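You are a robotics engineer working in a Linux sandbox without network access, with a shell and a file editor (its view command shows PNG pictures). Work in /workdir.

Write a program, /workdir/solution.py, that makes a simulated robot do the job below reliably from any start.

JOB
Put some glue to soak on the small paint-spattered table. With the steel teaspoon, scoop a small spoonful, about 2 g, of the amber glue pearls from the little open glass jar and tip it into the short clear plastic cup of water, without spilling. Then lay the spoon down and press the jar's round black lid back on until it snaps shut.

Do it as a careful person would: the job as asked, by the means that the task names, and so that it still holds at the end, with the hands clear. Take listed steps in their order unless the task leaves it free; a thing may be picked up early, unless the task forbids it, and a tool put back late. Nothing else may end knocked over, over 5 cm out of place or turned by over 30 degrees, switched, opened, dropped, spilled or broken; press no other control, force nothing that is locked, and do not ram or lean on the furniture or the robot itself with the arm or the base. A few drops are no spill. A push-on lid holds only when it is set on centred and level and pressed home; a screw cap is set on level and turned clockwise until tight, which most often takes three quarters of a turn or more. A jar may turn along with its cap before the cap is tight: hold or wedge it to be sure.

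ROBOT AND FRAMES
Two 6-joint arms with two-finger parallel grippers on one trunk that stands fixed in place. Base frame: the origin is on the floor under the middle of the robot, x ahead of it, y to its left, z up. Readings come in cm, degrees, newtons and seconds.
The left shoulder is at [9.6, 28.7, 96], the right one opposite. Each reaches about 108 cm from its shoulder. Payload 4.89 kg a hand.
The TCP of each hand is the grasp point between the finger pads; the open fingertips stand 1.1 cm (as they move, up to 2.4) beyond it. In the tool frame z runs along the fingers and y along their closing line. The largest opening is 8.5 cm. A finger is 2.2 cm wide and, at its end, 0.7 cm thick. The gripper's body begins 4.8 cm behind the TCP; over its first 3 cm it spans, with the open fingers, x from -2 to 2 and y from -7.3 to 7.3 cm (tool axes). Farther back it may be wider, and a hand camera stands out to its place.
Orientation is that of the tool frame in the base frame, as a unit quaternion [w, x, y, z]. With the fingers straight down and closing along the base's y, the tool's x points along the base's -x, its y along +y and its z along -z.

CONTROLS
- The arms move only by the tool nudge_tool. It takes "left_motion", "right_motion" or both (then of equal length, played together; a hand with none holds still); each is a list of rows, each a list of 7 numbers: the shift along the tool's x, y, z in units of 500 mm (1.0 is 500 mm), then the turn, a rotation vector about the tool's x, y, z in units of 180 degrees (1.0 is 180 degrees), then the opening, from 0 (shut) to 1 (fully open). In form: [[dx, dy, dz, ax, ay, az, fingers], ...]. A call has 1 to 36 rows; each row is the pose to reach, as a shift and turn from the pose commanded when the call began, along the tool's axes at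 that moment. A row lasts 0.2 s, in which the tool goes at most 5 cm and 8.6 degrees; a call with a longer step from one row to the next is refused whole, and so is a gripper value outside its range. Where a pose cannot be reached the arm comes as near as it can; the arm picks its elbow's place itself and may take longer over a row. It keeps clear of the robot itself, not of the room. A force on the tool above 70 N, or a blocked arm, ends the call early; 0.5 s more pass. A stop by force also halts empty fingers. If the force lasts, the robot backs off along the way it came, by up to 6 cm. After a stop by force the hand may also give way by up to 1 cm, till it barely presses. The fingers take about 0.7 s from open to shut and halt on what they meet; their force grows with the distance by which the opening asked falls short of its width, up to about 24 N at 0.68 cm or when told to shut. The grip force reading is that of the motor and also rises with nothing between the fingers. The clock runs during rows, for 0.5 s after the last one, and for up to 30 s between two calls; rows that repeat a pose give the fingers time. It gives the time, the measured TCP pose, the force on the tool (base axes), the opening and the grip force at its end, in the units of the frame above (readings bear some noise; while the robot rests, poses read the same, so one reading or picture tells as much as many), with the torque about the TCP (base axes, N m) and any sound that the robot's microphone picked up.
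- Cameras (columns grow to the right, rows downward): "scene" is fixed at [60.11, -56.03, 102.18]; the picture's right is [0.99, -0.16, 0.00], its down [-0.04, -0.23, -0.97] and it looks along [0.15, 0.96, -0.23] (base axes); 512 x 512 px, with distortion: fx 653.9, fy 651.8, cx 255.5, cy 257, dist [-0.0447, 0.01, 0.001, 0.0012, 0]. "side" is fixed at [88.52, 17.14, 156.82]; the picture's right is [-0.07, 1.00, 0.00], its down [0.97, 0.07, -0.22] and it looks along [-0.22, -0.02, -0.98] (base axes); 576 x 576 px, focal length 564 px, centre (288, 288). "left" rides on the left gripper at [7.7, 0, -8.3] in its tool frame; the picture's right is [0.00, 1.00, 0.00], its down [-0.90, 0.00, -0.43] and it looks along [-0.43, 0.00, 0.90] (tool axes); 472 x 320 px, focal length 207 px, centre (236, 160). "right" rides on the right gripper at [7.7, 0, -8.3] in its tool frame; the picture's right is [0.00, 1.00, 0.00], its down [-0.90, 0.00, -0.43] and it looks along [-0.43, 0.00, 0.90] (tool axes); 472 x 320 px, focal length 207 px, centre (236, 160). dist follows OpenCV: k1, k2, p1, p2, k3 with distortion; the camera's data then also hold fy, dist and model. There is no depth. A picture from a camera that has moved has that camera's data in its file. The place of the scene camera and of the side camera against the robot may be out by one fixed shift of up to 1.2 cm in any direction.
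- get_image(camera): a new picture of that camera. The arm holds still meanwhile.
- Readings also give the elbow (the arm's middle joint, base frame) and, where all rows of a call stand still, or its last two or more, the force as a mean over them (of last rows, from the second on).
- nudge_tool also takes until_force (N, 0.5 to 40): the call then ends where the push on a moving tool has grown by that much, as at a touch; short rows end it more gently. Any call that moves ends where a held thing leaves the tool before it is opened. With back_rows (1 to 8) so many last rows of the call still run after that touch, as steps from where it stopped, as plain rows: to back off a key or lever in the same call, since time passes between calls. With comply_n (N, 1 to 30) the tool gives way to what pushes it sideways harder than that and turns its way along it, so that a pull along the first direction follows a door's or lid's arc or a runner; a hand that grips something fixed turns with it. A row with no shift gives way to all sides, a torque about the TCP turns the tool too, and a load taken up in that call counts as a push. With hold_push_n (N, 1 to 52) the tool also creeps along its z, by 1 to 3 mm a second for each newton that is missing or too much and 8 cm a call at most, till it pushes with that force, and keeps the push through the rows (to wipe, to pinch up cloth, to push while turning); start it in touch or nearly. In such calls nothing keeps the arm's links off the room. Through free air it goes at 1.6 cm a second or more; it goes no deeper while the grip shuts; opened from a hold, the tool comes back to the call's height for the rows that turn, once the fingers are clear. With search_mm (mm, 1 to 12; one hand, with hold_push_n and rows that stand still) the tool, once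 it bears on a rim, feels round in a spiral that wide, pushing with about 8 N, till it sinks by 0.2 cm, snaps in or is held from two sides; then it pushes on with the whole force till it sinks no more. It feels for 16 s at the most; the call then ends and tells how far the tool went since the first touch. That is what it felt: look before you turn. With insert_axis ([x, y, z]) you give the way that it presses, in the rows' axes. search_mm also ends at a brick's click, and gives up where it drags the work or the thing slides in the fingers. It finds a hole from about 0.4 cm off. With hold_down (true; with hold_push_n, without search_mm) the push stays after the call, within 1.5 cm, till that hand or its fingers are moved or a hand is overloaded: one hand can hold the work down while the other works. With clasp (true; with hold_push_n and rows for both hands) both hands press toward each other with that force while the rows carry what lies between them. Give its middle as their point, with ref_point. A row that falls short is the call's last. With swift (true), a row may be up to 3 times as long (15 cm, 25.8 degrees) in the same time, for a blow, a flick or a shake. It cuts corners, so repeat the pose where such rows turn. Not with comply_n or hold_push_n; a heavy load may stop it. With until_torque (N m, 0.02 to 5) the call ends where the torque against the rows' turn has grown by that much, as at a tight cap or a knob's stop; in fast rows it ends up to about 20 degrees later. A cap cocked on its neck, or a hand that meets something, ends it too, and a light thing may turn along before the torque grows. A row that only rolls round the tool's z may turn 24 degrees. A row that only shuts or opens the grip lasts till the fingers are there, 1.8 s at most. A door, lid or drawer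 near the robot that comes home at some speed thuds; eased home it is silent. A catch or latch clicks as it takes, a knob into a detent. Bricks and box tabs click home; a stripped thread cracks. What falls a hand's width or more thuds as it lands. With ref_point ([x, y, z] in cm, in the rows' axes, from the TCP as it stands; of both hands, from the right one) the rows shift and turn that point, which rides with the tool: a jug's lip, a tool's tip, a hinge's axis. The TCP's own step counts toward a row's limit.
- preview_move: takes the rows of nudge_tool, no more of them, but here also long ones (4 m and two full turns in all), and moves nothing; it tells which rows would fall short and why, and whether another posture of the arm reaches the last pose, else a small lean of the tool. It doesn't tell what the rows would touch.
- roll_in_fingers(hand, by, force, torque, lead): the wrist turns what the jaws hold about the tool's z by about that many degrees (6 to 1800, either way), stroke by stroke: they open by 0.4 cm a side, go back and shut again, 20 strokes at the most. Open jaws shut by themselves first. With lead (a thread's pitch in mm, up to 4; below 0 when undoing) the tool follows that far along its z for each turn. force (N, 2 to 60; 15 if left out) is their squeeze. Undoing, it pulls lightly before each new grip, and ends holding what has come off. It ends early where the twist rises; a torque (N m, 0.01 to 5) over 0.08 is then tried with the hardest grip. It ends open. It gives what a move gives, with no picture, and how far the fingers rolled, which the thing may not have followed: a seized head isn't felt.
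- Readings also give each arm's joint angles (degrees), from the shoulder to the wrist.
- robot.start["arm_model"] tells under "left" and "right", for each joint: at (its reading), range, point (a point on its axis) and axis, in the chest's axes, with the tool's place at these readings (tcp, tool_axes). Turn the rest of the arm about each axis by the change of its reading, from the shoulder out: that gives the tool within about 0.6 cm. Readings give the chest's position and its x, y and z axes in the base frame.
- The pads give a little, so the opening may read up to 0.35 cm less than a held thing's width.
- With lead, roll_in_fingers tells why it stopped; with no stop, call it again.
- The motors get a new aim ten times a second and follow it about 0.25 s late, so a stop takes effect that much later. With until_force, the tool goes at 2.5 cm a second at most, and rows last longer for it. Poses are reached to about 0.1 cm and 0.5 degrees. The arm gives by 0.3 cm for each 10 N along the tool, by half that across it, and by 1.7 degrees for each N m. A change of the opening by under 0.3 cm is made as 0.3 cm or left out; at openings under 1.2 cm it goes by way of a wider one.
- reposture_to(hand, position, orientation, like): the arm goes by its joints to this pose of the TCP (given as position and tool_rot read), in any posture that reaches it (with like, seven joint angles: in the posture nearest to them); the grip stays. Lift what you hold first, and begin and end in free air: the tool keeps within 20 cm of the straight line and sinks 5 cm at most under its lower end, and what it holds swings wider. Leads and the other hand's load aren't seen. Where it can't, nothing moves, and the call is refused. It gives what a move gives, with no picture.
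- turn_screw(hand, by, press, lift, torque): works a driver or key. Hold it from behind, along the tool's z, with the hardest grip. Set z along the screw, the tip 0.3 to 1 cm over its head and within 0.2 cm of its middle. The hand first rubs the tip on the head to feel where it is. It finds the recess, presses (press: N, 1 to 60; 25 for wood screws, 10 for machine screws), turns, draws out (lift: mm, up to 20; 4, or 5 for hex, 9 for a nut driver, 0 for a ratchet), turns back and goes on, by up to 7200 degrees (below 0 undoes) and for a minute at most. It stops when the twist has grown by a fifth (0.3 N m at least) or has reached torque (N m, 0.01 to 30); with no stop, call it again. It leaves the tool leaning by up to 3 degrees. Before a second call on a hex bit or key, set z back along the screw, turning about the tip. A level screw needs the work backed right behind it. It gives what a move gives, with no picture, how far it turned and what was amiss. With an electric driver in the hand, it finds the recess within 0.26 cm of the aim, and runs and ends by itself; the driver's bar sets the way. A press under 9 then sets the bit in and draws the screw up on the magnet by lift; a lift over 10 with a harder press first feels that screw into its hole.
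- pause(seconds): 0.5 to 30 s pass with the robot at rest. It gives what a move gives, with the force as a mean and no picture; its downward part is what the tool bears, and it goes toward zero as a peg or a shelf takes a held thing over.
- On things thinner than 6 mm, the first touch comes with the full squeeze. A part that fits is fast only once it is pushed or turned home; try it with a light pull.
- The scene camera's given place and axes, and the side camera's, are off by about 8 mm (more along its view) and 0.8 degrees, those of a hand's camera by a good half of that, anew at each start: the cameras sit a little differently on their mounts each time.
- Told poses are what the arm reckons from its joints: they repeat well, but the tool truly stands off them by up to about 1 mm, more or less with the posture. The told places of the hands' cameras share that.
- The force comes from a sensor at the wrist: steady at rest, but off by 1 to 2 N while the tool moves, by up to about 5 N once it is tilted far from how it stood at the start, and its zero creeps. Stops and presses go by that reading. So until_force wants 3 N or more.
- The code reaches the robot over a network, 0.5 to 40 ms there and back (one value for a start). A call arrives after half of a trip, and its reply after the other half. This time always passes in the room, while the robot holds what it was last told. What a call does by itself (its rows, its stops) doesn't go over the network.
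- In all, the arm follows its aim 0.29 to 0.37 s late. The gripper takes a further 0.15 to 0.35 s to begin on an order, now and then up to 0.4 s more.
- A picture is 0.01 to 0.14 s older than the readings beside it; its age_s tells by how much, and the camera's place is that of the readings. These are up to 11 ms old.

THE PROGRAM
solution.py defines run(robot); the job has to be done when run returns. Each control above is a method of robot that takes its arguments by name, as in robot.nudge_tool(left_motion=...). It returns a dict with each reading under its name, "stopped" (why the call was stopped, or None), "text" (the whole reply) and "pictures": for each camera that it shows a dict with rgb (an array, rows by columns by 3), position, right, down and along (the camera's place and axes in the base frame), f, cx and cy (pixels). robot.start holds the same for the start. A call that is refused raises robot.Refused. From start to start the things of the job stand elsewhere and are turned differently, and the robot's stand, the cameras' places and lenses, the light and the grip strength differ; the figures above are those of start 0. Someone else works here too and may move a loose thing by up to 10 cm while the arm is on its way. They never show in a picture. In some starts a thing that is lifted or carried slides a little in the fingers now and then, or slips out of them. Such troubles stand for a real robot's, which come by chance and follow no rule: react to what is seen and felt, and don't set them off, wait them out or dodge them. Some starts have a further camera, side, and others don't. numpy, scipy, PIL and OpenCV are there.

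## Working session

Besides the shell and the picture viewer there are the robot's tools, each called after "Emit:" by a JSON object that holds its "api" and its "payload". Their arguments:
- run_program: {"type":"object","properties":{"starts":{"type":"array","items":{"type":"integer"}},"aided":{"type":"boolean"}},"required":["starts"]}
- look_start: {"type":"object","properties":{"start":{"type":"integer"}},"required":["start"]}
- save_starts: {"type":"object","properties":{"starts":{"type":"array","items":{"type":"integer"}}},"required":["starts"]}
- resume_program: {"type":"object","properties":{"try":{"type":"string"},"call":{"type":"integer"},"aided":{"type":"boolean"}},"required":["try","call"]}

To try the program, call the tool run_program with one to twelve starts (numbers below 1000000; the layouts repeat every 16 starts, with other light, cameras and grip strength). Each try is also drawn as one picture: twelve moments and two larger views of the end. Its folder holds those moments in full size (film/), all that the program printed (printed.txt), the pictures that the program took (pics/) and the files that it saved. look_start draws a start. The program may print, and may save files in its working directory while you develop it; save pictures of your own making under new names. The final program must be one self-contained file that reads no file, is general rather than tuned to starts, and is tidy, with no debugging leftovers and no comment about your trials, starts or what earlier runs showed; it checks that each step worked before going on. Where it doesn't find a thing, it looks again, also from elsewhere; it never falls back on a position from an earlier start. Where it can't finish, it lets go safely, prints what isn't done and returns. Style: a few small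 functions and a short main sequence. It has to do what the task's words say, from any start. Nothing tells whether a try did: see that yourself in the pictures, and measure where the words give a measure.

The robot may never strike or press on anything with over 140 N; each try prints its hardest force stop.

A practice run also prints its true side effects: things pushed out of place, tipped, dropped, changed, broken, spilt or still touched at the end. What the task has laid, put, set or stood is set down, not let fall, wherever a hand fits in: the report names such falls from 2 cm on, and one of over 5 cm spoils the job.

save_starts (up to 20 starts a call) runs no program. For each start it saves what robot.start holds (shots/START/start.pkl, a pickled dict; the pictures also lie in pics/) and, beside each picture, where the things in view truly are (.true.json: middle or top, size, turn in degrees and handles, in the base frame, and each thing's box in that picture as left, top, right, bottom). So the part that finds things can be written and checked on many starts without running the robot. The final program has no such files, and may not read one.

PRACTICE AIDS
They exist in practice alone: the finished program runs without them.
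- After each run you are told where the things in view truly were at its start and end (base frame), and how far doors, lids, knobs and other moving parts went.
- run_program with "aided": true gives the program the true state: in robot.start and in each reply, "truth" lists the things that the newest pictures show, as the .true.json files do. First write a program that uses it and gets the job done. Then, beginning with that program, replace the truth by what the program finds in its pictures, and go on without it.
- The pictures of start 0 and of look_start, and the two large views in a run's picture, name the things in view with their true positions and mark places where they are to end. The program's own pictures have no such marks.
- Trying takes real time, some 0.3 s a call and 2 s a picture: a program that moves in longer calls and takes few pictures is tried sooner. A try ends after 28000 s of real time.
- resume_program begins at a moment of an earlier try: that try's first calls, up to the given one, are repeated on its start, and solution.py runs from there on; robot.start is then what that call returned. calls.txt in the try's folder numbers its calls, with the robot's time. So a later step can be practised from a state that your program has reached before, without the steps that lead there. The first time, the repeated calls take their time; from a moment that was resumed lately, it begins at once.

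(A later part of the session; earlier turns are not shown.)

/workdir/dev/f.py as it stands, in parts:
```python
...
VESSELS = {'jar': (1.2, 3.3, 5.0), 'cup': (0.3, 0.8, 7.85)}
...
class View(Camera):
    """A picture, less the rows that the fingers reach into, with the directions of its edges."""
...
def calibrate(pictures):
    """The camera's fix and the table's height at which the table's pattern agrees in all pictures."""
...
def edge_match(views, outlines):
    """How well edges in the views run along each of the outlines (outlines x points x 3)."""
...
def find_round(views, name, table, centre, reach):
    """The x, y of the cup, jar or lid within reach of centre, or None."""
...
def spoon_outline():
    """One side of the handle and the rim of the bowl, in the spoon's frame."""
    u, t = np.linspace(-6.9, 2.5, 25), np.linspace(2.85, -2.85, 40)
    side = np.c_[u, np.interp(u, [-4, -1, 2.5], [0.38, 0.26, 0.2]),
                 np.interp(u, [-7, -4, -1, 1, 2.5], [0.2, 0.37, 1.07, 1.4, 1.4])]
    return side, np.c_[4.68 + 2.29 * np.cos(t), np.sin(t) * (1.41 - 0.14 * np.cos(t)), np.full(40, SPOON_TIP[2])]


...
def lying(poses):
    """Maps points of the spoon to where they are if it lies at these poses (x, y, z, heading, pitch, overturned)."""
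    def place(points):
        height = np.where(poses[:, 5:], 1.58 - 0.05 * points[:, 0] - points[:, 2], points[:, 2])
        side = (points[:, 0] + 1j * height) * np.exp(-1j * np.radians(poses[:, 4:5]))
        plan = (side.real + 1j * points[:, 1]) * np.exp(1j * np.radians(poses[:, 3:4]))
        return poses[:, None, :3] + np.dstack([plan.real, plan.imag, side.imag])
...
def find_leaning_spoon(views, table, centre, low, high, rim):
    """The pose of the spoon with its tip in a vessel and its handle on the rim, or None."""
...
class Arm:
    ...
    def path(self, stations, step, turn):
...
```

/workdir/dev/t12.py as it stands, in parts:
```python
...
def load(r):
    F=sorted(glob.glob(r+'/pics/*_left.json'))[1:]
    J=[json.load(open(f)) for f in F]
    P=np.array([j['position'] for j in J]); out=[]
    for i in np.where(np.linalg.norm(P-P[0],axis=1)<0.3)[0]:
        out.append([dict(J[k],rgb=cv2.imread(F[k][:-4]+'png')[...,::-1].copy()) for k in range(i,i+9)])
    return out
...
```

Emit:
{"api": "run_program", "payload": {"starts": [1,2,3,4,5,6,7,8], "aided": true}}

```text
start 1: the program ran to its end; ended at 307 s after 198 calls; force stops 0; side effects: none; picture: runs/050_start1/film.png
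truly, at the start (base frame, cm): teaspoon middle [82.7, 31.0, 67.1], turned -176.0 degrees; glue pearls jar middle [75.0, 22.0, 68.5], turned -90.0 degrees; plastic water cup middle [76.4, 12.1, 69.9], turned -113.0 degrees; pale lily slat middle [64.1, 65.9, 98.1], turned 0.0 degrees; paint rag middle [73.3, 45.6, 67.9], its own corners [[65.0, 44.1, 65.7], [78.7, 41.1, 66.4], [81.0, 46.0, 66.4], [68.0, 49.4, 66.1]], 36% lying open; square-headed lily slat middle [55.6, 65.9, 98.2], turned 0.0 degrees; grape slat middle [72.9, 65.9, 98.0], turned 0.0 degrees; coppered lily slat middle [47.5, 65.9, 97.9], turned 0.0 degrees; rinsing mug middle [81.0, 52.4, 69.6], turned 135.0 degrees; plastic palette middle [84.3, 37.0, 66.2], turned -90.0 degrees; fine brush middle [103.0, 37.3, 84.9], turned 77.0 degrees; picture card middle [103.8, 41.8, 84.5], turned -90.0 degrees; glue pearls lid middle [88.0, 19.0, 66.6], turned -90.0 degrees; wicker basket middle [104.2, 41.1, 79.2], turned -88.0 degrees
truly, at the end (base frame, cm): teaspoon middle [81.4, 30.9, 67.1], turned -175.0 degrees; glue pearls jar middle [75.0, 22.0, 68.5], turned -90.0 degrees; plastic water cup middle [76.3, 12.2, 69.9], turned -114.0 degrees; glue pearls lid middle [75.0, 22.0, 70.8], turned -125.0 degrees; plastic palette middle [84.4, 36.8, 66.2], turned -90.0 degrees; paint rag middle [73.3, 45.5, 67.9], its own corners [[65.1, 44.0, 65.7], [78.7, 41.0, 66.4], [81.0, 46.0, 66.4], [68.0, 49.4, 66.1]], 36% lying open; fine brush middle [95.9, 17.7, 66.2], turned 94.0 degrees; rinsing mug middle [81.0, 52.4, 69.6], turned 135.0 degrees; fine brush middle [103.0, 37.3, 84.9], turned 77.0 degrees; fine brush middle [97.8, 15.4, 66.4], turned 87.0 degrees; green earth pot lid middle [104.6, 25.6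, 73.6], turned -88.0 degrees; dark blue pot lid middle [104.6, 33.3, 73.6], turned -92.0 degrees; green earth paint pot middle [104.6, 25.6, 70.6], turned -88.0 degrees; dark blue paint pot middle [104.6, 33.3, 70.6], turned -92.0 degrees; fine brush middle [99.3, 14.9, 66.3], turned 87.0 degrees; violet pot lid middle [104.6, 19.7, 73.6], turned -91.0 degrees
About 1.8 g of pearls tipped into the cup.

start 2: the program ran to its end; ended at 524 s after 376 calls; force stops 0; side effects: none; picture: runs/050_start2/film.png
truly, at the start (base frame, cm): teaspoon middle [76.3, 35.3, 67.1], turned 160.0 degrees; glue pearls jar middle [67.3, 21.2, 68.5], turned -92.0 degrees; plastic water cup middle [68.0, 11.0, 69.9], turned -90.0 degrees; pale lily slat middle [59.1, 65.9, 98.1], turned 0.0 degrees; square-headed lily slat middle [50.6, 65.9, 98.2], turned 0.0 degrees; grape slat middle [67.9, 65.9, 98.0], turned 0.0 degrees; coppered lily slat middle [42.5, 65.9, 97.9], turned 0.0 degrees; water lily slat middle [34.5, 65.9, 97.9], turned 0.0 degrees; laurel slat middle [26.8, 65.8, 97.6], turned 0.0 degrees; paint rag middle [68.3, 45.6, 67.9], its own corners [[60.0, 44.1, 65.7], [73.7, 41.1, 66.4], [76.0, 46.0, 66.4], [63.0, 49.4, 66.1]], 36% lying open; rinsing mug middle [76.0, 52.4, 69.6], turned 135.0 degrees; silvered olive slat middle [19.0, 65.8, 97.5], turned 0.0 degrees; plastic palette middle [79.3, 37.0, 66.2], turned -90.0 degrees; picture card middle [98.8, 41.8, 84.5], turned -90.0 degrees
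truly, at the end (base frame, cm): teaspoon middle [76.1, 35.2, 67.1], turned 161.0 degrees; glue pearls jar middle [67.3, 21.1, 68.5], turned -92.0 degrees; plastic water cup middle [68.0, 11.0, 69.9], turned -90.0 degrees; glue pearls lid middle [67.3, 21.1, 70.8], turned -127.0 degrees; plastic palette middle [79.3, 36.8, 66.2], turned -90.0 degrees; paint rag middle [68.3, 45.6, 67.9], its own corners [[60.0, 44.1, 65.7], [73.7, 41.1, 66.4], [76.0, 46.0, 66.4], [63.0, 49.4, 66.1]], 36% lying open; rinsing mug middle [76.0, 52.4, 69.6], turned 135.0 degrees; fine brush middle [98.0, 37.3, 84.9], turned 77.0 degrees; fine brush middle [90.9, 17.7, 66.2], turned 94.0 degrees; dark blue pot lid middle [99.6, 33.3, 73.6], turned -92.0 degrees; picture card middle [98.8, 41.8, 84.5], turned -90.0 degrees; red pot lid middle [99.6, 39.2, 73.6], turned -89.0 degrees; dark blue paint pot middle [99.6, 33.3, 70.6], turned -92.0 degrees; wicker basket middle [99.2, 41.1, 79.2], turned -88.0 degrees; green earth pot lid middle [99.6, 25.6, 73.6], turned -88.0 degrees; red paint pot middle [99.6, 39.2, 70.6], turned -89.0 degrees
About 1.9 g of pearls tipped into the cup.

start 3: the program ran to its end; ended at 398 s after 252 calls; force stops 0; side effects: none; picture: runs/050_start3/film.png
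truly, at the start (base frame, cm): teaspoon middle [82.9, 35.5, 67.1], turned -161.0 degrees; glue pearls jar middle [67.5, 20.9, 68.5], turned -59.0 degrees; plastic water cup middle [68.0, 11.0, 69.9], turned -90.0 degrees; pale lily slat middle [59.1, 65.9, 98.1], turned 0.0 degrees; square-headed lily slat middle [50.6, 65.9, 98.2], turned 0.0 degrees; grape slat middle [67.9, 65.9, 98.0], turned 0.0 degrees; coppered lily slat middle [42.5, 65.9, 97.9], turned 0.0 degrees; water lily slat middle [34.5, 65.9, 97.9], turned 0.0 degrees; laurel slat middle [26.8, 65.8, 97.6], turned 0.0 degrees; paint rag middle [68.3, 45.6, 67.9], its own corners [[60.0, 44.1, 65.7], [73.7, 41.1, 66.4], [76.0, 46.0, 66.4], [63.0, 49.4, 66.1]], 36% lying open; rinsing mug middle [76.0, 52.4, 69.6], turned 135.0 degrees; silvered olive slat middle [19.0, 65.8, 97.5], turned 0.0 degrees; plastic palette middle [79.3, 37.0, 66.2], turned -90.0 degrees; chrome maulstick middle [88.0, -1.2, 59.1], turned -90.0 degrees; glue pearls lid middle [83.0, 19.0, 66.6], turned -90.0 degrees
truly, at the end (base frame, cm): teaspoon middle [81.4, 35.0, 67.1], turned -161.0 degrees; glue pearls jar middle [67.3, 20.8, 68.5], turned -57.0 degrees; plastic water cup middle [68.3, 10.9, 69.9], turned -90.0 degrees; plastic palette middle [79.4, 36.9, 66.2], turned -90.0 degrees; glue pearls lid middle [67.3, 20.8, 70.8], turned -131.0 degrees; paint rag middle [68.3, 45.6, 67.9], its own corners [[60.0, 44.0, 65.7], [73.7, 41.1, 66.4], [76.0, 46.0, 66.4], [63.0, 49.4, 66.1]], 36% lying open; rinsing mug middle [76.0, 52.4, 69.6], turned 135.0 degrees; fine brush middle [98.0, 37.3, 84.9], turned 77.0 degrees; dark blue pot lid middle [99.6, 33.3, 73.6], turned -92.0 degrees; fine brush middle [90.9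, 17.7, 66.2], turned 94.0 degrees; picture card middle [98.8, 41.8, 84.5], turned -90.0 degrees; dark blue paint pot middle [99.6, 33.3, 70.6], turned -92.0 degrees; wicker basket middle [99.2, 41.1, 79.2], turned -88.0 degrees; green earth pot lid middle [99.6, 25.6, 73.6], turned -88.0 degrees; red paint pot middle [99.6, 39.2, 70.6], turned -89.0 degrees; green earth paint pot middle [99.6, 25.6, 70.6], turned -88.0 degrees
About 2.0 g of pearls tipped into the cup.

start 4: the program ran to its end; ended at 404 s after 302 calls; force stops 0; side effects: spilled 3 ml or g; something was spilt; picture: runs/050_start4/film.png
truly, at the start (base frame, cm): teaspoon middle [78.8, 36.0, 67.0], turned 18.0 degrees; glue pearls jar middle [71.7, 22.8, 68.5], turned 72.0 degrees; plastic water cup middle [73.4, 12.7, 69.9], turned -173.0 degrees; square-headed lily slat middle [55.6, 65.9, 98.2], turned 0.0 degrees; coppered lily slat middle [47.5, 65.9, 97.9], turned 0.0 degrees; pale lily slat middle [64.1, 65.9, 98.1], turned 0.0 degrees; water lily slat middle [39.5, 65.9, 97.9], turned 0.0 degrees; grape slat middle [72.9, 65.9, 98.0], turned 0.0 degrees; paint rag middle [73.3, 45.6, 67.9], its own corners [[65.0, 44.1, 65.7], [78.7, 41.1, 66.4], [81.0, 46.0, 66.4], [68.0, 49.4, 66.1]], 36% lying open; laurel slat middle [31.8, 65.8, 97.6], turned 0.0 degrees; rinsing mug middle [81.0, 52.4, 69.6], turned 135.0 degrees; silvered olive slat middle [24.0, 65.8, 97.5], turned 0.0 degrees; plastic palette middle [84.3, 37.0, 66.2], turned -90.0 degrees; hook chain middle [21.9, 62.2, 68.5], turned to 0.0 degrees (shut -70.0, open 70.0); olive slat middle [16.3, 65.8, 97.5], turned 0.0 degrees
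truly, at the end (base frame, cm): teaspoon middle [79.6, 35.9, 67.1], turned 25.0 degrees; glue pearls jar middle [71.7, 22.6, 68.5], turned 73.0 degrees; plastic water cup middle [73.4, 12.7, 69.9], turned -173.0 degrees; glue pearls lid middle [71.7, 22.6, 70.8], turned -120.0 degrees; plastic palette middle [84.5, 37.0, 66.2], turned -90.0 degrees; paint rag middle [73.4, 45.6, 67.9], its own corners [[65.1, 44.0, 65.7], [78.7, 41.2, 66.4], [81.0, 46.0, 66.4], [68.0, 49.4, 66.1]], 36% lying open; rinsing mug middle [81.0, 52.4, 69.6], turned 135.0 degrees; fine brush middle [95.9, 17.7, 66.2], turned 94.0 degrees; picture card middle [103.8, 41.8, 84.5], turned -90.0 degrees; wicker basket middle [104.2, 41.1, 79.2], turned -88.0 degrees; dark blue paint pot middle [104.6, 33.3, 70.6], turned -92.0 degrees; green earth pot lid middle [104.6, 25.6, 73.6], turned -88.0 degrees; red paint pot middle [104.6, 39.2, 70.6], turned -89.0 degrees; green earth paint pot middle [104.6, 25.6, 70.6], turned -88.0 degrees; fine brush middle [97.8, 15.4, 66.4], turned 87.0 degrees; violet pot lid middle [104.6, 19.7, 73.6], turned -91.0 degrees
truly, parts that move: hook chain turns from -70 (shut) to 70 (open) degrees: 0 at the start, 0 to 0 on the way, 0 at the end
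About 2.0 g of pearls tipped into the cup.

start 5: the program ran to its end; ended at 294 s after 179 calls; force stops 0; side effects: none; picture: runs/050_start5/film.png
truly, at the start (base frame, cm): teaspoon middle [88.0, 32.6, 67.1], turned 159.0 degrees; glue pearls jar middle [77.4, 21.5, 68.5], turned 31.0 degrees; plastic water cup middle [73.0, 11.0, 69.9], turned -90.0 degrees; square-headed lily slat middle [55.6, 65.9, 98.2], turned 0.0 degrees; coppered lily slat middle [47.5, 65.9, 97.9], turned 0.0 degrees; pale lily slat middle [64.1, 65.9, 98.1], turned 0.0 degrees; water lily slat middle [39.5, 65.9, 97.9], turned 0.0 degrees; grape slat middle [72.9, 65.9, 98.0], turned 0.0 degrees; paint rag middle [73.3, 45.6, 67.9], its own corners [[65.0, 44.1, 65.7], [78.7, 41.1, 66.4], [81.0, 46.0, 66.4], [68.0, 49.4, 66.1]], 36% lying open; rinsing mug middle [81.0, 52.4, 69.6], turned 135.0 degrees; plastic palette middle [84.3, 37.0, 66.2], turned -90.0 degrees
truly, at the end (base frame, cm): teaspoon middle [86.1, 33.3, 67.1], turned 161.0 degrees; glue pearls jar middle [77.0, 21.4, 68.5], turned 34.0 degrees; plastic water cup middle [72.9, 11.0, 69.9], turned -90.0 degrees; glue pearls lid middle [77.0, 21.4, 70.8], turned -80.0 degrees; plastic palette middle [84.5, 37.1, 66.2], turned -90.0 degrees; paint rag middle [73.3, 45.6, 67.9], its own corners [[65.0, 44.0, 65.7], [78.7, 41.2, 66.4], [81.0, 46.0, 66.4], [68.0, 49.4, 66.1]], 35% lying open; rinsing mug middle [81.0, 52.4, 69.6], turned 135.0 degrees; fine brush middle [95.9, 17.7, 66.2], turned 94.0 degrees; fine brush middle [103.0, 37.3, 84.9], turned 77.0 degrees; dark blue pot lid middle [104.6, 33.3, 73.6], turned -92.0 degrees; dark blue paint pot middle [104.6, 33.3, 70.6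], turned -92.0 degrees; fine brush middle [97.8, 15.4, 66.4], turned 87.0 degrees; green earth paint pot middle [104.6, 25.6, 70.6], turned -88.0 degrees; picture card middle [103.8, 41.8, 84.5], turned -90.0 degrees; wicker basket middle [104.2, 41.1, 79.2], turned -88.0 degrees; red paint pot middle [104.6, 39.2, 70.6], turned -89.0 degrees
About 1.9 g of pearls tipped into the cup.

start 6: the program ran to its end; ended at 592 s after 408 calls; force stops 0; side effects: none; picture: runs/050_start6/film.png
truly, at the start (base frame, cm): teaspoon middle [75.6, 31.9, 67.1], turned 1.0 degrees; glue pearls jar middle [72.0, 21.3, 68.5], turned 1.0 degrees; plastic water cup middle [65.8, 10.2, 69.9], turned 55.0 degrees; square-headed lily slat middle [50.6, 65.9, 98.2], turned 0.0 degrees; pale lily slat middle [59.1, 65.9, 98.1], turned 0.0 degrees; coppered lily slat middle [42.5, 65.9, 97.9], turned 0.0 degrees; grape slat middle [67.9, 65.9, 98.0], turned 0.0 degrees; water lily slat middle [34.5, 65.9, 97.9], turned 0.0 degrees; paint rag middle [68.3, 45.6, 67.9], its own corners [[60.0, 44.1, 65.7], [73.7, 41.1, 66.4], [76.0, 46.0, 66.4], [63.0, 49.4, 66.1]], 36% lying open; rinsing mug middle [76.0, 52.4, 69.6], turned 135.0 degrees; plastic palette middle [79.3, 37.0, 66.2], turned -90.0 degrees; chrome maulstick middle [88.0, -1.2, 59.1], turned -90.0 degrees; dark green pot lid middle [99.6, 7.8, 73.6], turned -92.0 degrees; glue pearls lid middle [83.0, 19.0, 66.6], turned -90.0 degrees; round painted panel middle [108.0, -11.6, 82.0], turned -90.0 degrees
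truly, at the end (base frame, cm): teaspoon middle [75.6, 31.9, 67.1], turned -6.0 degrees; glue pearls jar middle [72.1, 21.3, 68.5], turned 1.0 degrees; plastic water cup middle [65.8, 10.2, 69.9], turned 55.0 degrees; glue pearls lid middle [72.1, 21.3, 70.8], turned -90.0 degrees; plastic palette middle [79.4, 36.7, 66.2], turned -90.0 degrees; paint rag middle [68.3, 45.5, 67.9], its own corners [[60.1, 44.0, 65.7], [73.7, 40.9, 66.4], [76.0, 46.0, 66.4], [63.0, 49.4, 66.1]], 36% lying open; rinsing mug middle [76.0, 52.4, 69.6], turned 135.0 degrees; fine brush middle [90.9, 17.7, 66.2], turned 94.0 degrees; fine brush middle [98.0, 37.3, 84.9], turned 77.0 degrees; fine brush middle [92.8, 15.4, 66.4], turned 87.0 degrees; dark blue pot lid middle [99.6, 33.3, 73.6], turned -92.0 degrees; green earth pot lid middle [99.6, 25.6, 73.6], turned -88.0 degrees; dark blue paint pot middle [99.6, 33.3, 70.6], turned -92.0 degrees; green earth paint pot middle [99.6, 25.6, 70.6], turned -88.0 degrees; red pot lid middle [99.6, 39.2, 73.6], turned -89.0 degrees; fine brush middle [94.3, 14.9, 66.3], turned 87.0 degrees
About 1.8 g of pearls tipped into the cup.

start 7: the program ran to its end; ended at 326 s after 251 calls; force stops 0; side effects: spoon tipped; picture: runs/050_start7/film.png
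truly, at the start (base frame, cm): teaspoon middle [83.9, 32.2, 67.1], turned 11.0 degrees; glue pearls jar middle [78.3, 21.8, 68.5], turned 117.0 degrees; plastic water cup middle [71.0, 10.8, 69.9], turned 34.0 degrees; pale lily slat middle [64.1, 65.9, 98.1], turned 0.0 degrees; square-headed lily slat middle [55.6, 65.9, 98.2], turned 0.0 degrees; grape slat middle [72.9, 65.9, 98.0], turned 0.0 degrees; coppered lily slat middle [47.5, 65.9, 97.9], turned 0.0 degrees; paint rag middle [73.3, 45.6, 67.9], its own corners [[65.0, 44.1, 65.7], [78.7, 41.1, 66.4], [81.0, 46.0, 66.4], [68.0, 49.4, 66.1]], 36% lying open; water lily slat middle [39.5, 65.9, 97.9], turned 0.0 degrees; rinsing mug middle [81.0, 52.4, 69.6], turned 135.0 degrees; laurel slat middle [31.8, 65.8, 97.6], turned 0.0 degrees; plastic palette middle [84.3, 37.0, 66.2], turned -90.0 degrees; silvered olive slat middle [24.0, 65.8, 97.5], turned 0.0 degrees; fine brush middle [103.0, 37.3, 84.9], turned 77.0 degrees; picture card middle [103.8, 41.8, 84.5], turned -90.0 degrees
truly, at the end (base frame, cm): teaspoon middle [73.3, 12.9, 72.8], turned -152.0 degrees; glue pearls jar middle [78.3, 21.8, 68.5], turned 117.0 degrees; plastic water cup middle [71.1, 10.9, 69.9], turned 33.0 degrees; plastic palette middle [84.4, 36.9, 66.2], turned -90.0 degrees; glue pearls lid middle [88.0, 19.0, 66.6], turned -90.0 degrees; paint rag middle [73.3, 45.6, 67.9], its own corners [[65.0, 44.1, 65.7], [78.6, 41.1, 66.4], [81.0, 46.0, 66.4], [68.0, 49.4, 66.1]], 36% lying open; rinsing mug middle [81.0, 52.4, 69.6], turned 135.0 degrees; fine brush middle [95.9, 17.7, 66.2], turned 94.0 degrees; fine brush middle [103.0, 37.3, 84.9], turned 77.0 degrees; dark blue pot lid middle [104.6, 33.3, 73.6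], turned -92.0 degrees; green earth pot lid middle [104.6, 25.6, 73.6], turned -88.0 degrees; fine brush middle [97.8, 15.4, 66.4], turned 87.0 degrees; dark blue paint pot middle [104.6, 33.3, 70.6], turned -92.0 degrees; green earth paint pot middle [104.6, 25.6, 70.6], turned -88.0 degrees; picture card middle [103.8, 41.8, 84.5], turned -90.0 degrees; violet pot lid middle [104.6, 19.7, 73.6], turned -91.0 degrees
Not done: put the glue to soak, lay the spoon down, set the lid on the jar, press the lid shut (not found: spoon).

start 8: the program ran to its end; ended at 324 s after 200 calls; force stops 0; side effects: none; picture: runs/050_start8/film.png
truly, at the start (base frame, cm): teaspoon middle [84.0, 34.5, 67.2], turned 51.0 degrees; glue pearls jar middle [70.0, 22.0, 68.5], turned -90.0 degrees; plastic water cup middle [70.5, 13.3, 69.9], turned -91.0 degrees; square-headed lily slat middle [50.6, 65.9, 98.2], turned 0.0 degrees; coppered lily slat middle [42.4, 65.9, 97.9], turned 0.0 degrees; pale lily slat middle [59.1, 65.9, 98.1], turned 0.0 degrees; paint rag middle [68.3, 45.6, 67.9], its own corners [[60.0, 44.1, 65.7], [73.7, 41.1, 66.4], [76.0, 46.0, 66.4], [63.0, 49.4, 66.1]], 36% lying open; water lily slat middle [34.5, 65.9, 97.9], turned 0.0 degrees; grape slat middle [67.9, 65.9, 98.0], turned 0.0 degrees; laurel slat middle [26.8, 65.8, 97.6], turned 0.0 degrees; rinsing mug middle [76.0, 52.4, 69.6], turned 135.0 degrees; plastic palette middle [79.3, 37.0, 66.2], turned -90.0 degrees; silvered olive slat middle [19.0, 65.8, 97.5], turned 0.0 degrees
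truly, at the end (base frame, cm): teaspoon middle [85.7, 36.5, 67.2], turned 51.0 degrees; glue pearls jar middle [70.0, 22.0, 68.5], turned -90.0 degrees; plastic water cup middle [70.5, 13.3, 69.9], turned -91.0 degrees; glue pearls lid middle [70.0, 22.0, 70.8], turned -135.0 degrees; plastic palette middle [79.5, 36.8, 66.2], turned -90.0 degrees; paint rag middle [68.3, 45.5, 67.9], its own corners [[60.1, 44.0, 65.7], [73.7, 41.2, 66.4], [76.0, 46.0, 66.4], [63.0, 49.4, 66.1]], 36% lying open; rinsing mug middle [76.0, 52.4, 69.6], turned 135.0 degrees; fine brush middle [90.9, 17.7, 66.2], turned 94.0 degrees; dark blue pot lid middle [99.6, 33.3, 73.6], turned -92.0 degrees; picture card middle [98.8, 41.8, 84.5], turned -90.0 degrees; dark blue paint pot middle [99.6, 33.3, 70.6], turned -92.0 degrees; wicker basket middle [99.2, 41.2, 79.2], turned -88.0 degrees; red paint pot middle [99.6, 39.2, 70.6], turned -89.0 degrees; fine brush middle [92.8, 15.4, 66.4], turned 87.0 degrees; white paint pot middle [99.6, 45.2, 70.6], turned -91.0 degrees; fine brush middle [94.3, 14.9, 66.3], turned 87.0 degrees
About 2.2 g of pearls tipped into the cup.
```

```bash
cd /workdir && for s in 1 4 7 2 6; do echo == $s; grep -E "PLAN|LET GO|SLIP|SHORT|leaning|find_spoon|fish|turn_over|level_sp|take_spoon|scoop|pour|lay_spoon|grip spoon|Not" runs/050_start$s/log.txt | cut -c1-170; done; for s in 3 5 8; do grep -E "PLAN|LET GO|SLIP|leaning|fish" runs/050_start$s/log.txt | cut -c1-170; done
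```

```text
== 1
   0 PLAN 0
  24   find_spoon [ 82.65  30.93  66.35 183.53   0.     0.  ] [0.99, 0.73, 0.51]
  45   refind_spoon [ 82.6   30.96  66.35 183.75   0.     0.  ] [0.82]
  46   refind_spoon [ 82.6   30.94  66.35 184.     0.     0.  ] [0.9]
  54 grip spoon -> True w0.80 [84.8 31.1 68.9] TRUE [82.7, 31.0, 67.1] yaw -176.0 tilt 1 mid [2.11 0.03 1.81]
  60 take_spoon -> spoon w0.80 [78.4 28.9 79.1] TRUE [76.4, 29.0, 77.3] yaw -180.0 tilt 1 mid [2.05 0.06 1.77]
 148 scoop -> 1.72 w0.80 [81.1 21.9 79.8] TRUE [79.4, 22.0, 77.6] yaw 180.0 tilt 11 mid [2.11 0.06 1.89]
 162 LET GO 0 0.0
 164 pour -> True w0.00 [83.3 12.  87.9] TRUE [78.4, 12.3, 72.2] yaw -177.0 tilt 58 mid [12.88  0.2  10.2 ]
 189   find_spoon None [0.5, 0.55, 0.57]
 200   find_leaning_spoon None [0.33]
 207   find_leaning_spoon [ 77.94  12.2   71.33 183.74  49.72   0.  ] [0.42]
 223 grip spoon -> True w0.84 [79.3 12.3 76. ] TRUE [78.4, 12.3, 72.2] yaw -175.0 tilt 58 mid [3.48 0.01 1.8 ]
 232 fish_out_spoon -> None w0.84 [79.2 12.3 85.4] TRUE [75.8, 12.1, 83.6] yaw -176.0 tilt 10 mid [3.47 0.01 1.79]
 234 take_spoon -> spoon w0.84 [78.4 28.9 79. ] TRUE [74.9, 29.0, 77.3] yaw -179.0 tilt 10 mid [3.52 0.09 1.76]
 254   refind_spoon [ 81.24  30.85  66.35 184.1    0.     0.  ] [0.8]
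 256 lay_spoon -> True w3.04 [78.4 29.  79.1] TRUE [81.4, 30.9, 67.1] yaw -175.0 tilt 18 mid [-2.98  1.89 11.96]
== 4
   0 PLAN 5
  26   find_spoon [78.75 36.25 66.25 14.97  0.    0.  ] [0.83, 0.61, 0.48]
  52   refind_spoon [78.69 36.26 66.25 13.89  0.    0.  ] [0.68]
  54   refind_spoon [78.92 35.87 66.25 20.05  0.    0.  ] [0.65]
  60 grip spoon -> True w0.78 [76.9 35.1 68.8] TRUE [78.8, 35.8, 67.0] yaw 20.0 tilt 4 mid [1.76 0.03 2.11]
  71 take_spoon -> spoon w0.78 [75.8 34.3 78.9] TRUE [74.1, 34.1, 76.8] yaw -175.0 tilt 9 mid [ 1.76 -0.02  2.12]
  97 LET GO 5 0.81
 165 scoop -> 2.38 w0.81 [76.8 22.9 81.5] TRUE [75.6, 22.9, 78.5] yaw 177.0 tilt 32 mid [ 2.07 -0.03  2.44]
 189   find_spoon [ 76.75  27.06  66.25 173.95   0.     0.  ] [0.69, 0.51, 0.47]
 200   refind_spoon [ 76.56  27.05  66.25 173.05   0.     0.  ] [0.64]
 201   refind_spoon [ 76.61  27.02  66.25 173.29   0.     0.  ] [0.61]
 209 level_spoon -> None w0.00 [81.3 26.4 70.8] TRUE [76.7, 27.0, 66.7] yaw 173.0 tilt 5 mid [5.75 0.03 2.36]
 211   refind_spoon [ 76.59  27.    66.25 173.4    0.     0.  ] [0.73]
 212   refind_spoon [ 76.64  26.99  66.25 173.32   0.     0.  ] [0.68]
 220 grip spoon -> True w0.78 [78.9 26.7 68.7] TRUE [76.6, 26.9, 66.7] yaw 173.0 tilt 4 mid [ 2.28 -0.08  2.01]
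 227 take_spoon -> spoon w0.78 [75.9 34.2 79. ] TRUE [73.7, 34.0, 77.0] yaw -175.0 tilt 4 mid [ 2.23 -0.02  2.  ]
 302 scoop -> 2.17 w0.78 [78.  22.6 79.8] TRUE [76.1, 22.6, 77.5] yaw 180.0 tilt 11 mid [ 2.25 -0.06  1.97]
 325 pour -> True w0.70 [79.8 12.6 79.8] TRUE [77.9, 12.6, 77.4] yaw 180.0 tilt 11 mid [ 2.24 -0.08  2.06]
 325 take_spoon -> True w0.70 [79.8 12.6 79.8] TRUE [77.9, 12.6, 77.4] yaw 180.0 tilt 11 mid [ 2.24 -0.08  2.06]
 345 SLIPPED spoon 0.0 [76.9 35.1 69.4]
 351   refind_spoon [79.62 35.97 66.25 23.36  0.    0.  ] [0.6]
 358 lay_spoon -> True w3.00 [75.9 34.1 78.9] TRUE [79.6, 35.9, 67.1] yaw 25.0 tilt 17 mid [-3.89  1.47 11.78]
== 7
   0 PLAN 5
  24   find_spoon [83.91 32.19 66.3  11.71  0.    0.  ] [1.15, 0.9, 0.67]
  51   refind_spoon [83.93 32.2  66.3  11.64  0.    0.  ] [1.14]
  52   refind_spoon [83.88 32.4  66.3   9.44  0.    0.  ] [0.96]
  59 grip spoon -> True w0.76 [81.6 32.  69. ] TRUE [83.8, 32.4, 67.1] yaw 10.0 tilt 5 mid [1.88 0.   2.19]
  62 SLIPPED spoon 0.0 [79.4 32.  75.5]
  70 take_spoon -> None w0.00 [78.1 30.1 79. ] TRUE [81.4, 32.3, 67.1] yaw 9.0 tilt 13 mid [-3.25  2.09 11.92]
  93   find_spoon [81.39 32.4  66.3   9.85  0.    0.  ] [1.04, 0.78, 0.62]
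 108   refind_spoon [81.36 32.64 66.3   6.88  0.    0.  ] [0.91]
 109   refind_spoon [81.49 32.51 66.3   8.96  0.    0.  ] [0.83]
 117 level_spoon -> None w0.00 [75.3 31.6 71.1] TRUE [81.5, 32.1, 67.1] yaw 9.0 tilt 1 mid [4.49 0.41 5.89]
 118   refind_spoon [81.54 32.06 66.3  10.3   0.    0.  ] [1.23]
 120   refind_spoon [81.49 32.2  66.3   8.69  0.    0.  ] [0.89]
 126 grip spoon -> True w0.76 [79.2 31.9 69. ] TRUE [81.5, 32.2, 67.1] yaw 8.0 tilt 1 mid [1.96 0.06 2.18]
 137 take_spoon -> spoon w0.76 [78.2 30.1 79. ] TRUE [76.3, 30.1, 76.8] yaw -180.0 tilt 9 mid [ 1.9  -0.    2.24]
 164 LET GO 5 0.76
 228 scoop -> 2.3 w0.76 [83.2 21.8 81.7] TRUE [82.3, 21.8, 78.5] yaw -179.0 tilt 31 mid [ 1.68 -0.03  2.88]
 236 pour -> False w0.76 [76.9 10.9 81.2] TRUE [75.2, 10.8, 78.4] yaw -179.0 tilt 17 mid [ 1.74 -0.07  2.79]
 261   find_spoon None [0.47, 0.52, 0.43]
 272   find_leaning_spoon None [0.25]
 280   find_leaning_spoon None [0.38]
 300   find_spoon None [0.48, 0.47, 0.52]
 314   find_leaning_spoon None [0.28]
 321   find_leaning_spoon None [0.37]
 321 Not done: put the glue to soak, lay the spoon down, set the lid on the jar, press the lid shut (not found: spoon).
== 2
   0 PLAN 5
  24   find_spoon [ 76.12  35.3   66.32 159.86   0.     0.  ] [0.98, 0.78, 0.53]
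  47   refind_spoon [ 76.22  35.28  66.32 159.91   0.     0.  ] [0.95]
  48   refind_spoon [ 76.24  35.29  66.32 160.14   0.     0.  ] [1.03]
  56 grip spoon -> True w0.81 [78.3 34.5 68.9] TRUE [76.3, 35.3, 67.1] yaw 160.0 tilt 1 mid [2.12 0.06 1.78]
  63 take_spoon -> spoon w0.81 [71.4 33.2 79. ] TRUE [69.3, 33.2, 77.1] yaw -176.0 tilt 1 mid [2.09 0.11 1.84]
  88 LET GO 5 0.73
 156 scoop -> 3.19 w0.73 [71.8 20.8 81.5] TRUE [70.7, 20.9, 78.3] yaw -179.0 tilt 31 mid [2.46 0.09 2.3 ]
 182   find_spoon None [0.49, 0.32, 0.33]
 193   find_leaning_spoon [ 71.    22.77  70.19 216.26  20.59   0.  ] [0.63]
 208 grip spoon -> True w0.76 [72.3 23.8 72.8] TRUE [70.8, 22.7, 71.1] yaw -143.0 tilt 23 mid [2.37 0.01 0.98]
 227 fish_out_spoon -> None w0.76 [73.8 21.2 79.9] TRUE [71.7, 21.3, 78.4] yaw -179.0 tilt 16 mid [2.37 0.1  1.04]
 230 take_spoon -> spoon w0.76 [71.4 33.3 79. ] TRUE [69.1, 33.1, 78.0] yaw -175.0 tilt 4 mid [ 2.32 -0.    1.02]
 264 scoop -> 0.78 w0.76 [73.4 21.1 79.8] TRUE [71.4, 21.2, 78.2] yaw -179.0 tilt 20 mid [2.37 0.07 1.02]
 279 take_spoon -> True w0.76 [73.4 21.1 80. ] TRUE [71.4, 21.1, 78.3] yaw -179.0 tilt 20 mid [2.41 0.03 1.03]
 313 scoop -> 0.98 w0.76 [73.4 21.1 79.8] TRUE [71.4, 21.2, 78.2] yaw -179.0 tilt 19 mid [2.33 0.07 1.03]
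 328 take_spoon -> True w0.76 [73.4 21.1 80. ] TRUE [71.4, 21.2, 78.3] yaw -179.0 tilt 19 mid [2.35 0.12 1.07]
 362 scoop -> 1.4 w0.76 [73.3 21.1 79.9] TRUE [71.3, 21.2, 78.3] yaw -179.0 tilt 19 mid [2.38 0.07 1.02]
 377 take_spoon -> True w0.76 [73.5 21.2 79.9] TRUE [71.5, 21.2, 78.3] yaw -179.0 tilt 19 mid [2.31 0.06 1.  ]
 410 scoop -> 1.95 w0.76 [73.4 21.1 79.9] TRUE [71.5, 21.2, 78.2] yaw -179.0 tilt 20 mid [2.34 0.08 1.04]
 433 pour -> True w0.76 [74.2 10.9 79.9] TRUE [72.2, 11.0, 78.3] yaw -179.0 tilt 20 mid [2.36 0.08 1.01]
 433 take_spoon -> True w0.76 [74.2 10.9 79.9] TRUE [72.2, 11.0, 78.3] yaw -179.0 tilt 20 mid [2.36 0.08 1.01]
 456   refind_spoon [ 75.99  35.21  66.32 161.26   0.     0.  ] [0.73]
 458 lay_spoon -> True w2.92 [71.5 33.3 79.1] TRUE [76.1, 35.2, 67.1] yaw 161.0 tilt 13 mid [-4.73  1.6  11.97]
== 6
   0 PLAN 5
  26   find_spoon [75.63 31.86 66.3   0.65  0.    0.  ] [0.99, 0.79, 0.58]
  52   refind_spoon [75.66 31.9  66.3   0.32  0.    0.  ] [1.09]
  54   refind_spoon [75.63 31.92 66.3   0.08  0.    0.  ] [0.94]
  61 grip spoon -> True w0.76 [73.5 32.1 68.9] TRUE [75.6, 31.9, 67.1] yaw -5.0 tilt 14 mid [ 1.85 -0.01  2.12]
  72 take_spoon -> spoon w0.76 [72.  29.9 79. ] TRUE [70.1, 29.8, 76.9] yaw -177.0 tilt 17 mid [ 1.93 -0.03  2.13]
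 100 LET GO 5 0.81
 173 scoop -> 3.34 w0.81 [77.2 21.  81.4] TRUE [76.1, 21.1, 78.2] yaw 180.0 tilt 34 mid [ 2.07 -0.    2.68]
 198   find_spoon None [0.45, 0.41, 0.3]
 209   find_leaning_spoon [ 75.82  21.51  70.31 178.34  27.94   0.  ] [0.58]
 224 grip spoon -> True w0.76 [77.  21.4 73.1] TRUE [75.7, 21.5, 71.1] yaw 178.0 tilt 28 mid [2.1  0.01 1.15]
 242 fish_out_spoon -> None w0.76 [78.6 21.2 79.9] TRUE [76.8, 21.2, 78.3] yaw 179.0 tilt 12 mid [2.07 0.02 1.2 ]
 245 take_spoon -> spoon w0.76 [72.1 29.8 79. ] TRUE [70.0, 29.8, 77.8] yaw -179.0 tilt 1 mid [2.06 0.06 1.2 ]
 257 scoop -> 0 w0.76 [78.6 21.  80. ] TRUE [76.8, 21.1, 78.4] yaw 180.0 tilt 13 mid [2.13 0.07 1.13]
 257 take_spoon -> True w0.76 [78.6 21.  80. ] TRUE [76.8, 21.1, 78.4] yaw 180.0 tilt 13 mid [2.13 0.07 1.13]
 283   refind_spoon [75.69 31.8  66.3  -5.12  0.    0.  ] [0.99]
 290 lay_spoon -> True w3.00 [72.1 29.9 79. ] TRUE [75.7, 31.9, 67.1] yaw -6.0 tilt 5 mid [-3.65  1.9  11.86]
 314   find_spoon [ 75.74  31.74  66.3  354.92   0.     0.  ] [1.01, 0.79, 0.58]
 331   refind_spoon [ 75.71  31.78  66.3  354.83   0.     0.  ] [1.02]
 332   refind_spoon [ 75.75  31.95  66.3  352.85   0.     0.  ] [0.88]
 340 level_spoon -> None w0.00 [69.4 32.8 71.2] TRUE [75.7, 31.9, 67.1] yaw -6.0 tilt 5 mid [4.58 0.08 5.96]
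 342   refind_spoon [ 75.78  31.74  66.3  354.99   0.     0.  ] [1.04]
 343   refind_spoon [ 75.76  31.92  66.3  352.87   0.     0.  ] [0.92]
 350 grip spoon -> True w0.76 [73.6 32.2 69. ] TRUE [75.7, 32.0, 67.1] yaw -7.0 tilt 4 mid [ 1.8  -0.05  2.17]
 362 take_spoon -> spoon w0.76 [72.1 29.9 79. ] TRUE [70.2, 29.8, 76.8] yaw -179.0 tilt 9 mid [ 1.89 -0.04  2.24]
 482 scoop -> 2.1 w0.76 [78.2 21.1 79.8] TRUE [76.4, 21.2, 77.5] yaw 179.0 tilt 11 mid [1.87 0.07 2.2 ]
 506 pour -> True w0.76 [72.  10.1 79.9] TRUE [70.2, 10.1, 77.6] yaw 179.0 tilt 11 mid [ 1.87 -0.    2.21]
 506 take_spoon -> True w0.76 [72.  10.1 79.9] TRUE [70.2, 10.1, 77.6] yaw 179.0 tilt 11 mid [ 1.87 -0.    2.21]
 533   refind_spoon [75.6  31.95 66.3  -6.61  0.    0.  ] [0.96]
 540 lay_spoon -> True w3.00 [72.  29.8 79. ] TRUE [75.6, 31.9, 67.1] yaw -6.0 tilt 5 mid [-3.65  2.05 11.92]
   0 PLAN 2
 231 LET GO 2 0.0
 270   find_leaning_spoon None [0.38]
 278   find_leaning_spoon [ 70.8   10.94  71.23 176.33  58.25   0.  ] [0.54]
 305 fish_out_spoon -> None w0.88 [71.3 10.8 85.6] TRUE [67.4, 11.1, 84.3] yaw 177.0 tilt 2 mid [3.93 0.01 1.26]
   0 PLAN 3
 143 LET GO 3 0.0
 182   find_leaning_spoon None [0.26]
 190   find_leaning_spoon [ 75.58  10.74  71.66 174.25  56.92   0.  ] [0.66]
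 216 fish_out_spoon -> None w0.93 [76.2 10.6 85.9] TRUE [71.9, 11.1, 84.6] yaw 175.0 tilt 12 mid [4.33 0.05 1.33]
   0 PLAN 3
 161 LET GO 3 0.0
 200   find_leaning_spoon None [0.33]
 207   find_leaning_spoon [ 73.25  13.43  71.69 183.67  53.26   0.  ] [0.48]
 233 fish_out_spoon -> None w0.92 [74.3 13.5 85.9] TRUE [69.7, 13.2, 84.7] yaw -176.0 tilt 4 mid [ 4.57 -0.04  1.18]
```

```bash
cd /workdir && cat > dev/t16.py <<'E'
import sys,pickle,glob,json,re; sys.path.insert(0,'dev')
from f import *
from t12 import load
def sets(r):
    F=sorted(glob.glob(r+'/pics/*_left.json'))[1:]
    J=[json.load(open(f)) for f in F]; out=[]
    P=np.array([j['position'] for j in J])
    for i in range(len(P)-2):
        if np.abs(P[i+1]-P[i]-[0,6,0]).max()<.3 and np.abs(P[i+2]-P[i+1]-[0,6,0]).max()<.3:
            out.append([dict(J[k],rgb=cv2.imread(F[k][:-4]+'png')[...,::-1].copy()) for k in range(i,i+3)])
    return out
if __name__=='__main__':
    D=[]
    for r in sys.argv[1:]:
        fix,table=calibrate(load(r)[0])
        for s in sets(r):
            views=[View(p,fix) for p in s]
            c=np.array(s[1]['position'][:2])+[7.7-6,0]
            cup=find_round(views,'cup',table,c,3); jar=find_round(views,'jar',table,c,3)
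            name='jar' if jar is not None and np.linalg.norm(jar-c)<1.5 else 'cup'
            D.append((r,name,jar if name=='jar' else cup,s,fix,table)); print(r,name,c,D[-1][2])
    pickle.dump(D,open('dev/L.pkl','wb'))
E
python dev/t16.py runs/050_start[1235678]; python - <<'E'
import pickle,cv2,numpy as np
D=[d for d in pickle.load(open('dev/L.pkl','rb')) if d[1]=='cup']
cv2.imwrite('v.png',np.vstack([np.hstack([s['rgb'][:185,:,::-1] for s in d[3]]) for d in D]))
E
```

```text
runs/050_start1 jar [74.84 21.94] [74.95567514 21.92725479]
runs/050_start1 cup [76.26 12.  ] [76.23877304 12.15848076]
runs/050_start2 jar [67.16 21.18] [67.15400288 21.12401167]
runs/050_start3 jar [67.65 21.02] [67.5935678  20.88102586]
runs/050_start3 cup [68.14 10.94] [68.37440085 10.92331589]
runs/050_start5 jar [77.44 21.31] [77.42400219 21.30791657]
runs/050_start5 cup [72.97 10.87] [72.91123398 10.87922975]
runs/050_start6 jar [71.94 21.14] [71.96058476 21.18160944]
runs/050_start7 jar [78.12 21.9 ] [78.20163364 21.79676839]
runs/050_start7 cup [70.85 10.92] [71.00467872 10.98940815]
runs/050_start7 jar [78.09 21.92] [78.22026536 21.8205981 ]
runs/050_start7 cup [70.86 10.94] [71.01226097 10.99979505]
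runs/050_start8 jar [69.99 22.09] [69.98610315 22.05493606]
runs/050_start8 cup [70.45 13.49] [70.41042997 13.35248241]
```

View /workdir/v.png

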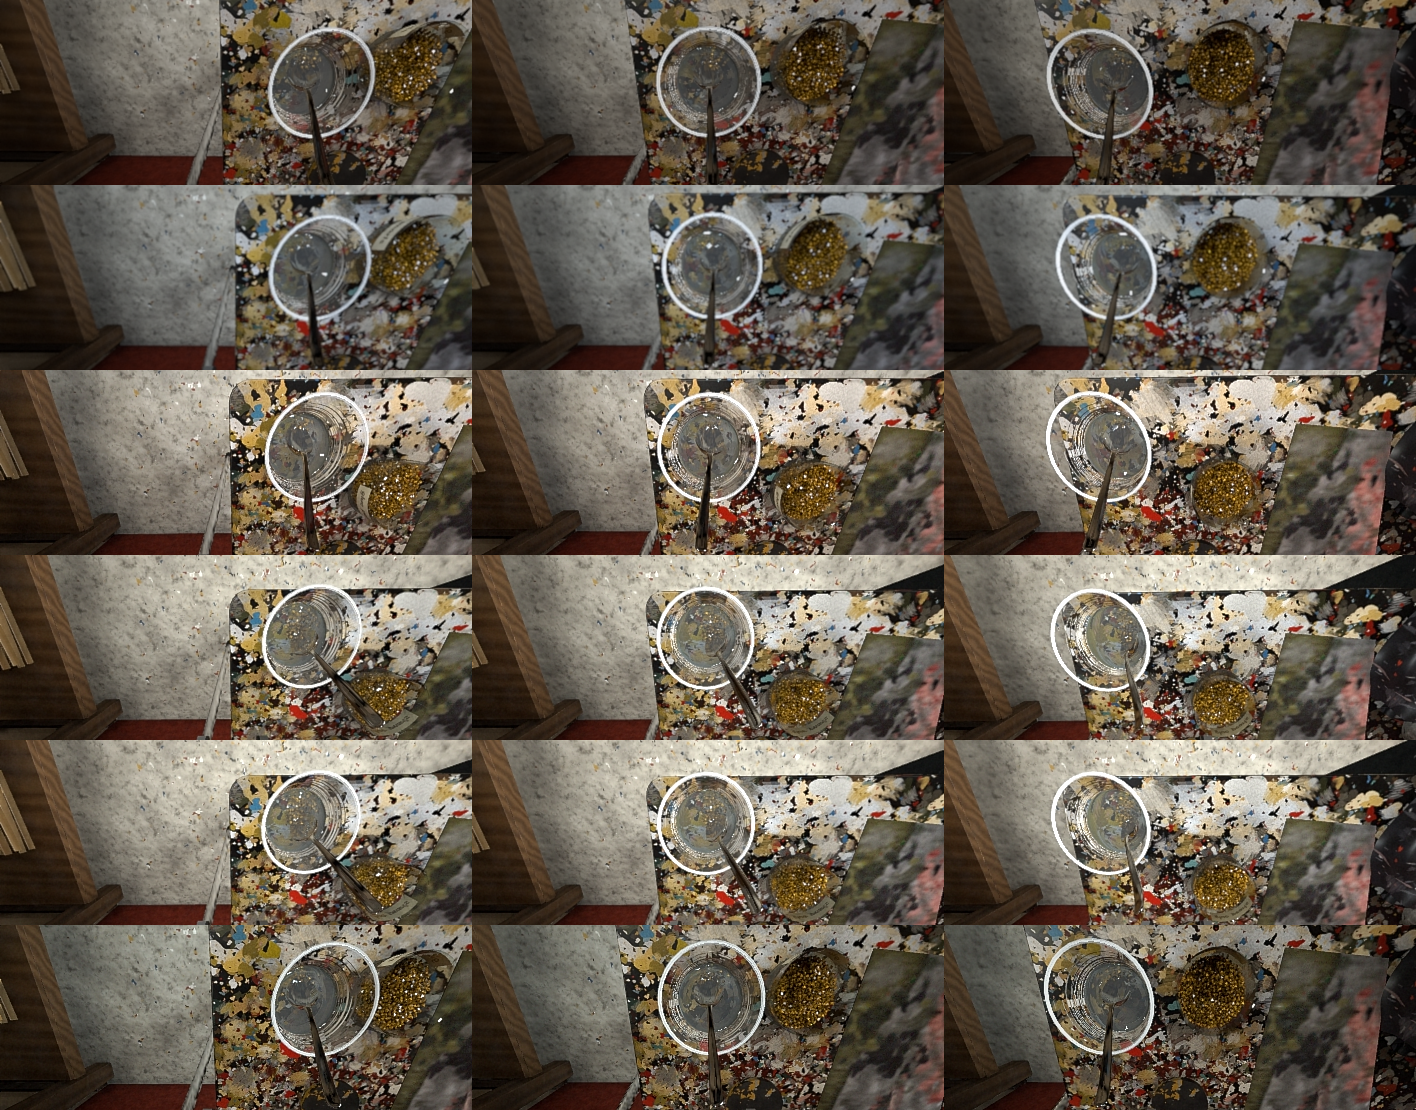

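```bash
cd /workdir && cat > dev/t17.py <<'E'
import sys,pickle; sys.path.insert(0,'dev')
from f import *
import f
D=pickle.load(open('dev/L.pkl','rb'))
S,fix,table,at=pickle.load(open('runs/048_start97/s.pkl','rb')); D.append(('048','cup',at['cup'],S[:3],fix,table))
side,rim=spoon_outline()
def handle(views,place): return (edge_match(views,place(side))+edge_match(views,place(side*[1,-1,1])))/2
def mix(views,place): return .75*handle(views,place)+.25*edge_match(views,place(rim))
def both(views,place): return np.sqrt(edge_match(views,place(side))*edge_match(views,place(side*[1,-1,1])))
def b3(views,place): return np.cbrt(edge_match(views,place(side))*edge_match(views,place(side*[1,-1,1]))*edge_match(views,place(rim)))
orig=f.spoon_match; c=f.climb; R=[]
def cl(*a): r=c(*a); R.append(r); return r
f.climb=cl
for r,name,ctr,s,fix,table in D:
    views=[View(p,fix) for p in s]; out=[]
    for m in (orig,mix,both,b3):
        f.spoon_match=m; f.find_leaning_spoon(views,table,ctr,*VESSELS[name]); p,sc=R[-1]
        out.append('%.2f %s %3.0f %2.0f'%(sc,np.round(lying(p[None])(np.array([[0,0,.7]]))[0,0],1),p[3],p[4]))
    print(r[-6:],name,' | '.join(out),flush=True)
E
python dev/t17.py
```

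```text
start1 jar 0.31 [75.7 18.5 70.8] 125 35 | 0.32 [74.1 15.4 71.5]  63 26 | 0.36 [73.8 15.1 72.1]  66 21 | 0.28 [76.2 17.7 71.4] 127 24
start1 cup 0.42 [78.1 12.3 72. ] 181 43 | 0.74 [78.4 12.3 72. ] 181 58 | 0.98 [78.7 12.3 72.3] 181 58 | 0.53 [78.4 12.3 72.1] 182 58
start2 jar 0.62 [70.8 22.6 70.9] 216 21 | 0.77 [72.4 23.8 71.4] 217 23 | 1.05 [72.5 23.8 71.4] 217 24 | 0.66 [70.8 22.6 70.9] 216 21
start3 jar 0.34 [68.6 17.  71. ] 128 32 | 0.30 [66.4 14.9 72.3]  66 27 | 0.34 [66.3 14.6 72.6]  64 33 | 0.34 [68.5 16.1 70.9] 128 22
start3 cup 0.56 [70.2 11.  71.8] 176 58 | 0.75 [70.9 10.9 72.5] 175 57 | 0.97 [71.2 10.9 72.8] 176 57 | 0.63 [70.2 11.  71.7] 176 58
start5 jar 0.24 [82.1 19.9 72.2] 183 44 | 0.26 [75.8 26.1 72.6] 294 45 | 0.29 [75.8 26.4 72.6] 294 48 | 0.22 [76.6 24.4 71. ] 289 29
start5 cup 0.67 [75.  10.8 72. ] 174 57 | 0.87 [75.  10.8 72.1] 173 57 | 1.10 [75.3 10.8 72.3] 173 57 | 0.76 [75.  10.8 72.1] 174 57
start6 jar 0.58 [75.5 21.5 70.9] 178 28 | 0.87 [76.9 21.3 71.4] 178 28 | 1.14 [76.9 21.3 71.4] 178 27 | 0.66 [75.6 21.5 71. ] 179 27
start7 jar 0.25 [76.7 26.1 71. ] 306 18 | 0.24 [76.7 26.1 71.1] 306 16 | 0.26 [75.4 26.7 71.5] 292 22 | 0.24 [76.8 26.1 70.9] 305 13
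start7 cup 0.35 [73.4 12.9 73. ] 213 60 | 0.57 [73.5 13.  73.2] 214 70 | 0.76 [73.5 13.  73. ] 214 69 | 0.42 [73.6 13.1 73.3] 214 56
start7 jar 0.26 [74.7 23.5 70.9] 353 18 | 0.24 [76.7 26.  70.8] 304 14 | 0.25 [76.2 27.3 72.4] 287 30 | 0.21 [75.3 27.2 72.6] 308 34
start7 cup 0.37 [73.5 13.  72.9] 214 58 | 0.61 [73.5 13.  73. ] 213 69 | 0.76 [73.3 12.9 72.7] 213 69 | 0.43 [73.5 13.  73. ] 214 58
start8 jar 0.33 [68.7 17.1 71.7]  57 32 | 0.38 [68.5 16.8 71.9]  55 25 | 0.47 [68.5 16.8 71.9]  55 25 | 0.34 [68.6 17.  71.5]  58 25
start8 cup 0.55 [72.3 13.4 71.8] 185 57 | 0.65 [72.4 13.4 71.7] 186 58 | 0.83 [72.8 13.4 72.4] 185 59 | 0.61 [72.3 13.4 71.7] 184 57
048 cup 0.51 [76.1 10.5 72.6] 104 48 | 0.80 [76.1 10.2 72.5] 104 63 | 1.05 [76.1 10.1 72.5] 104 63 | 0.56 [76.  10.7 72.4] 104 55
```

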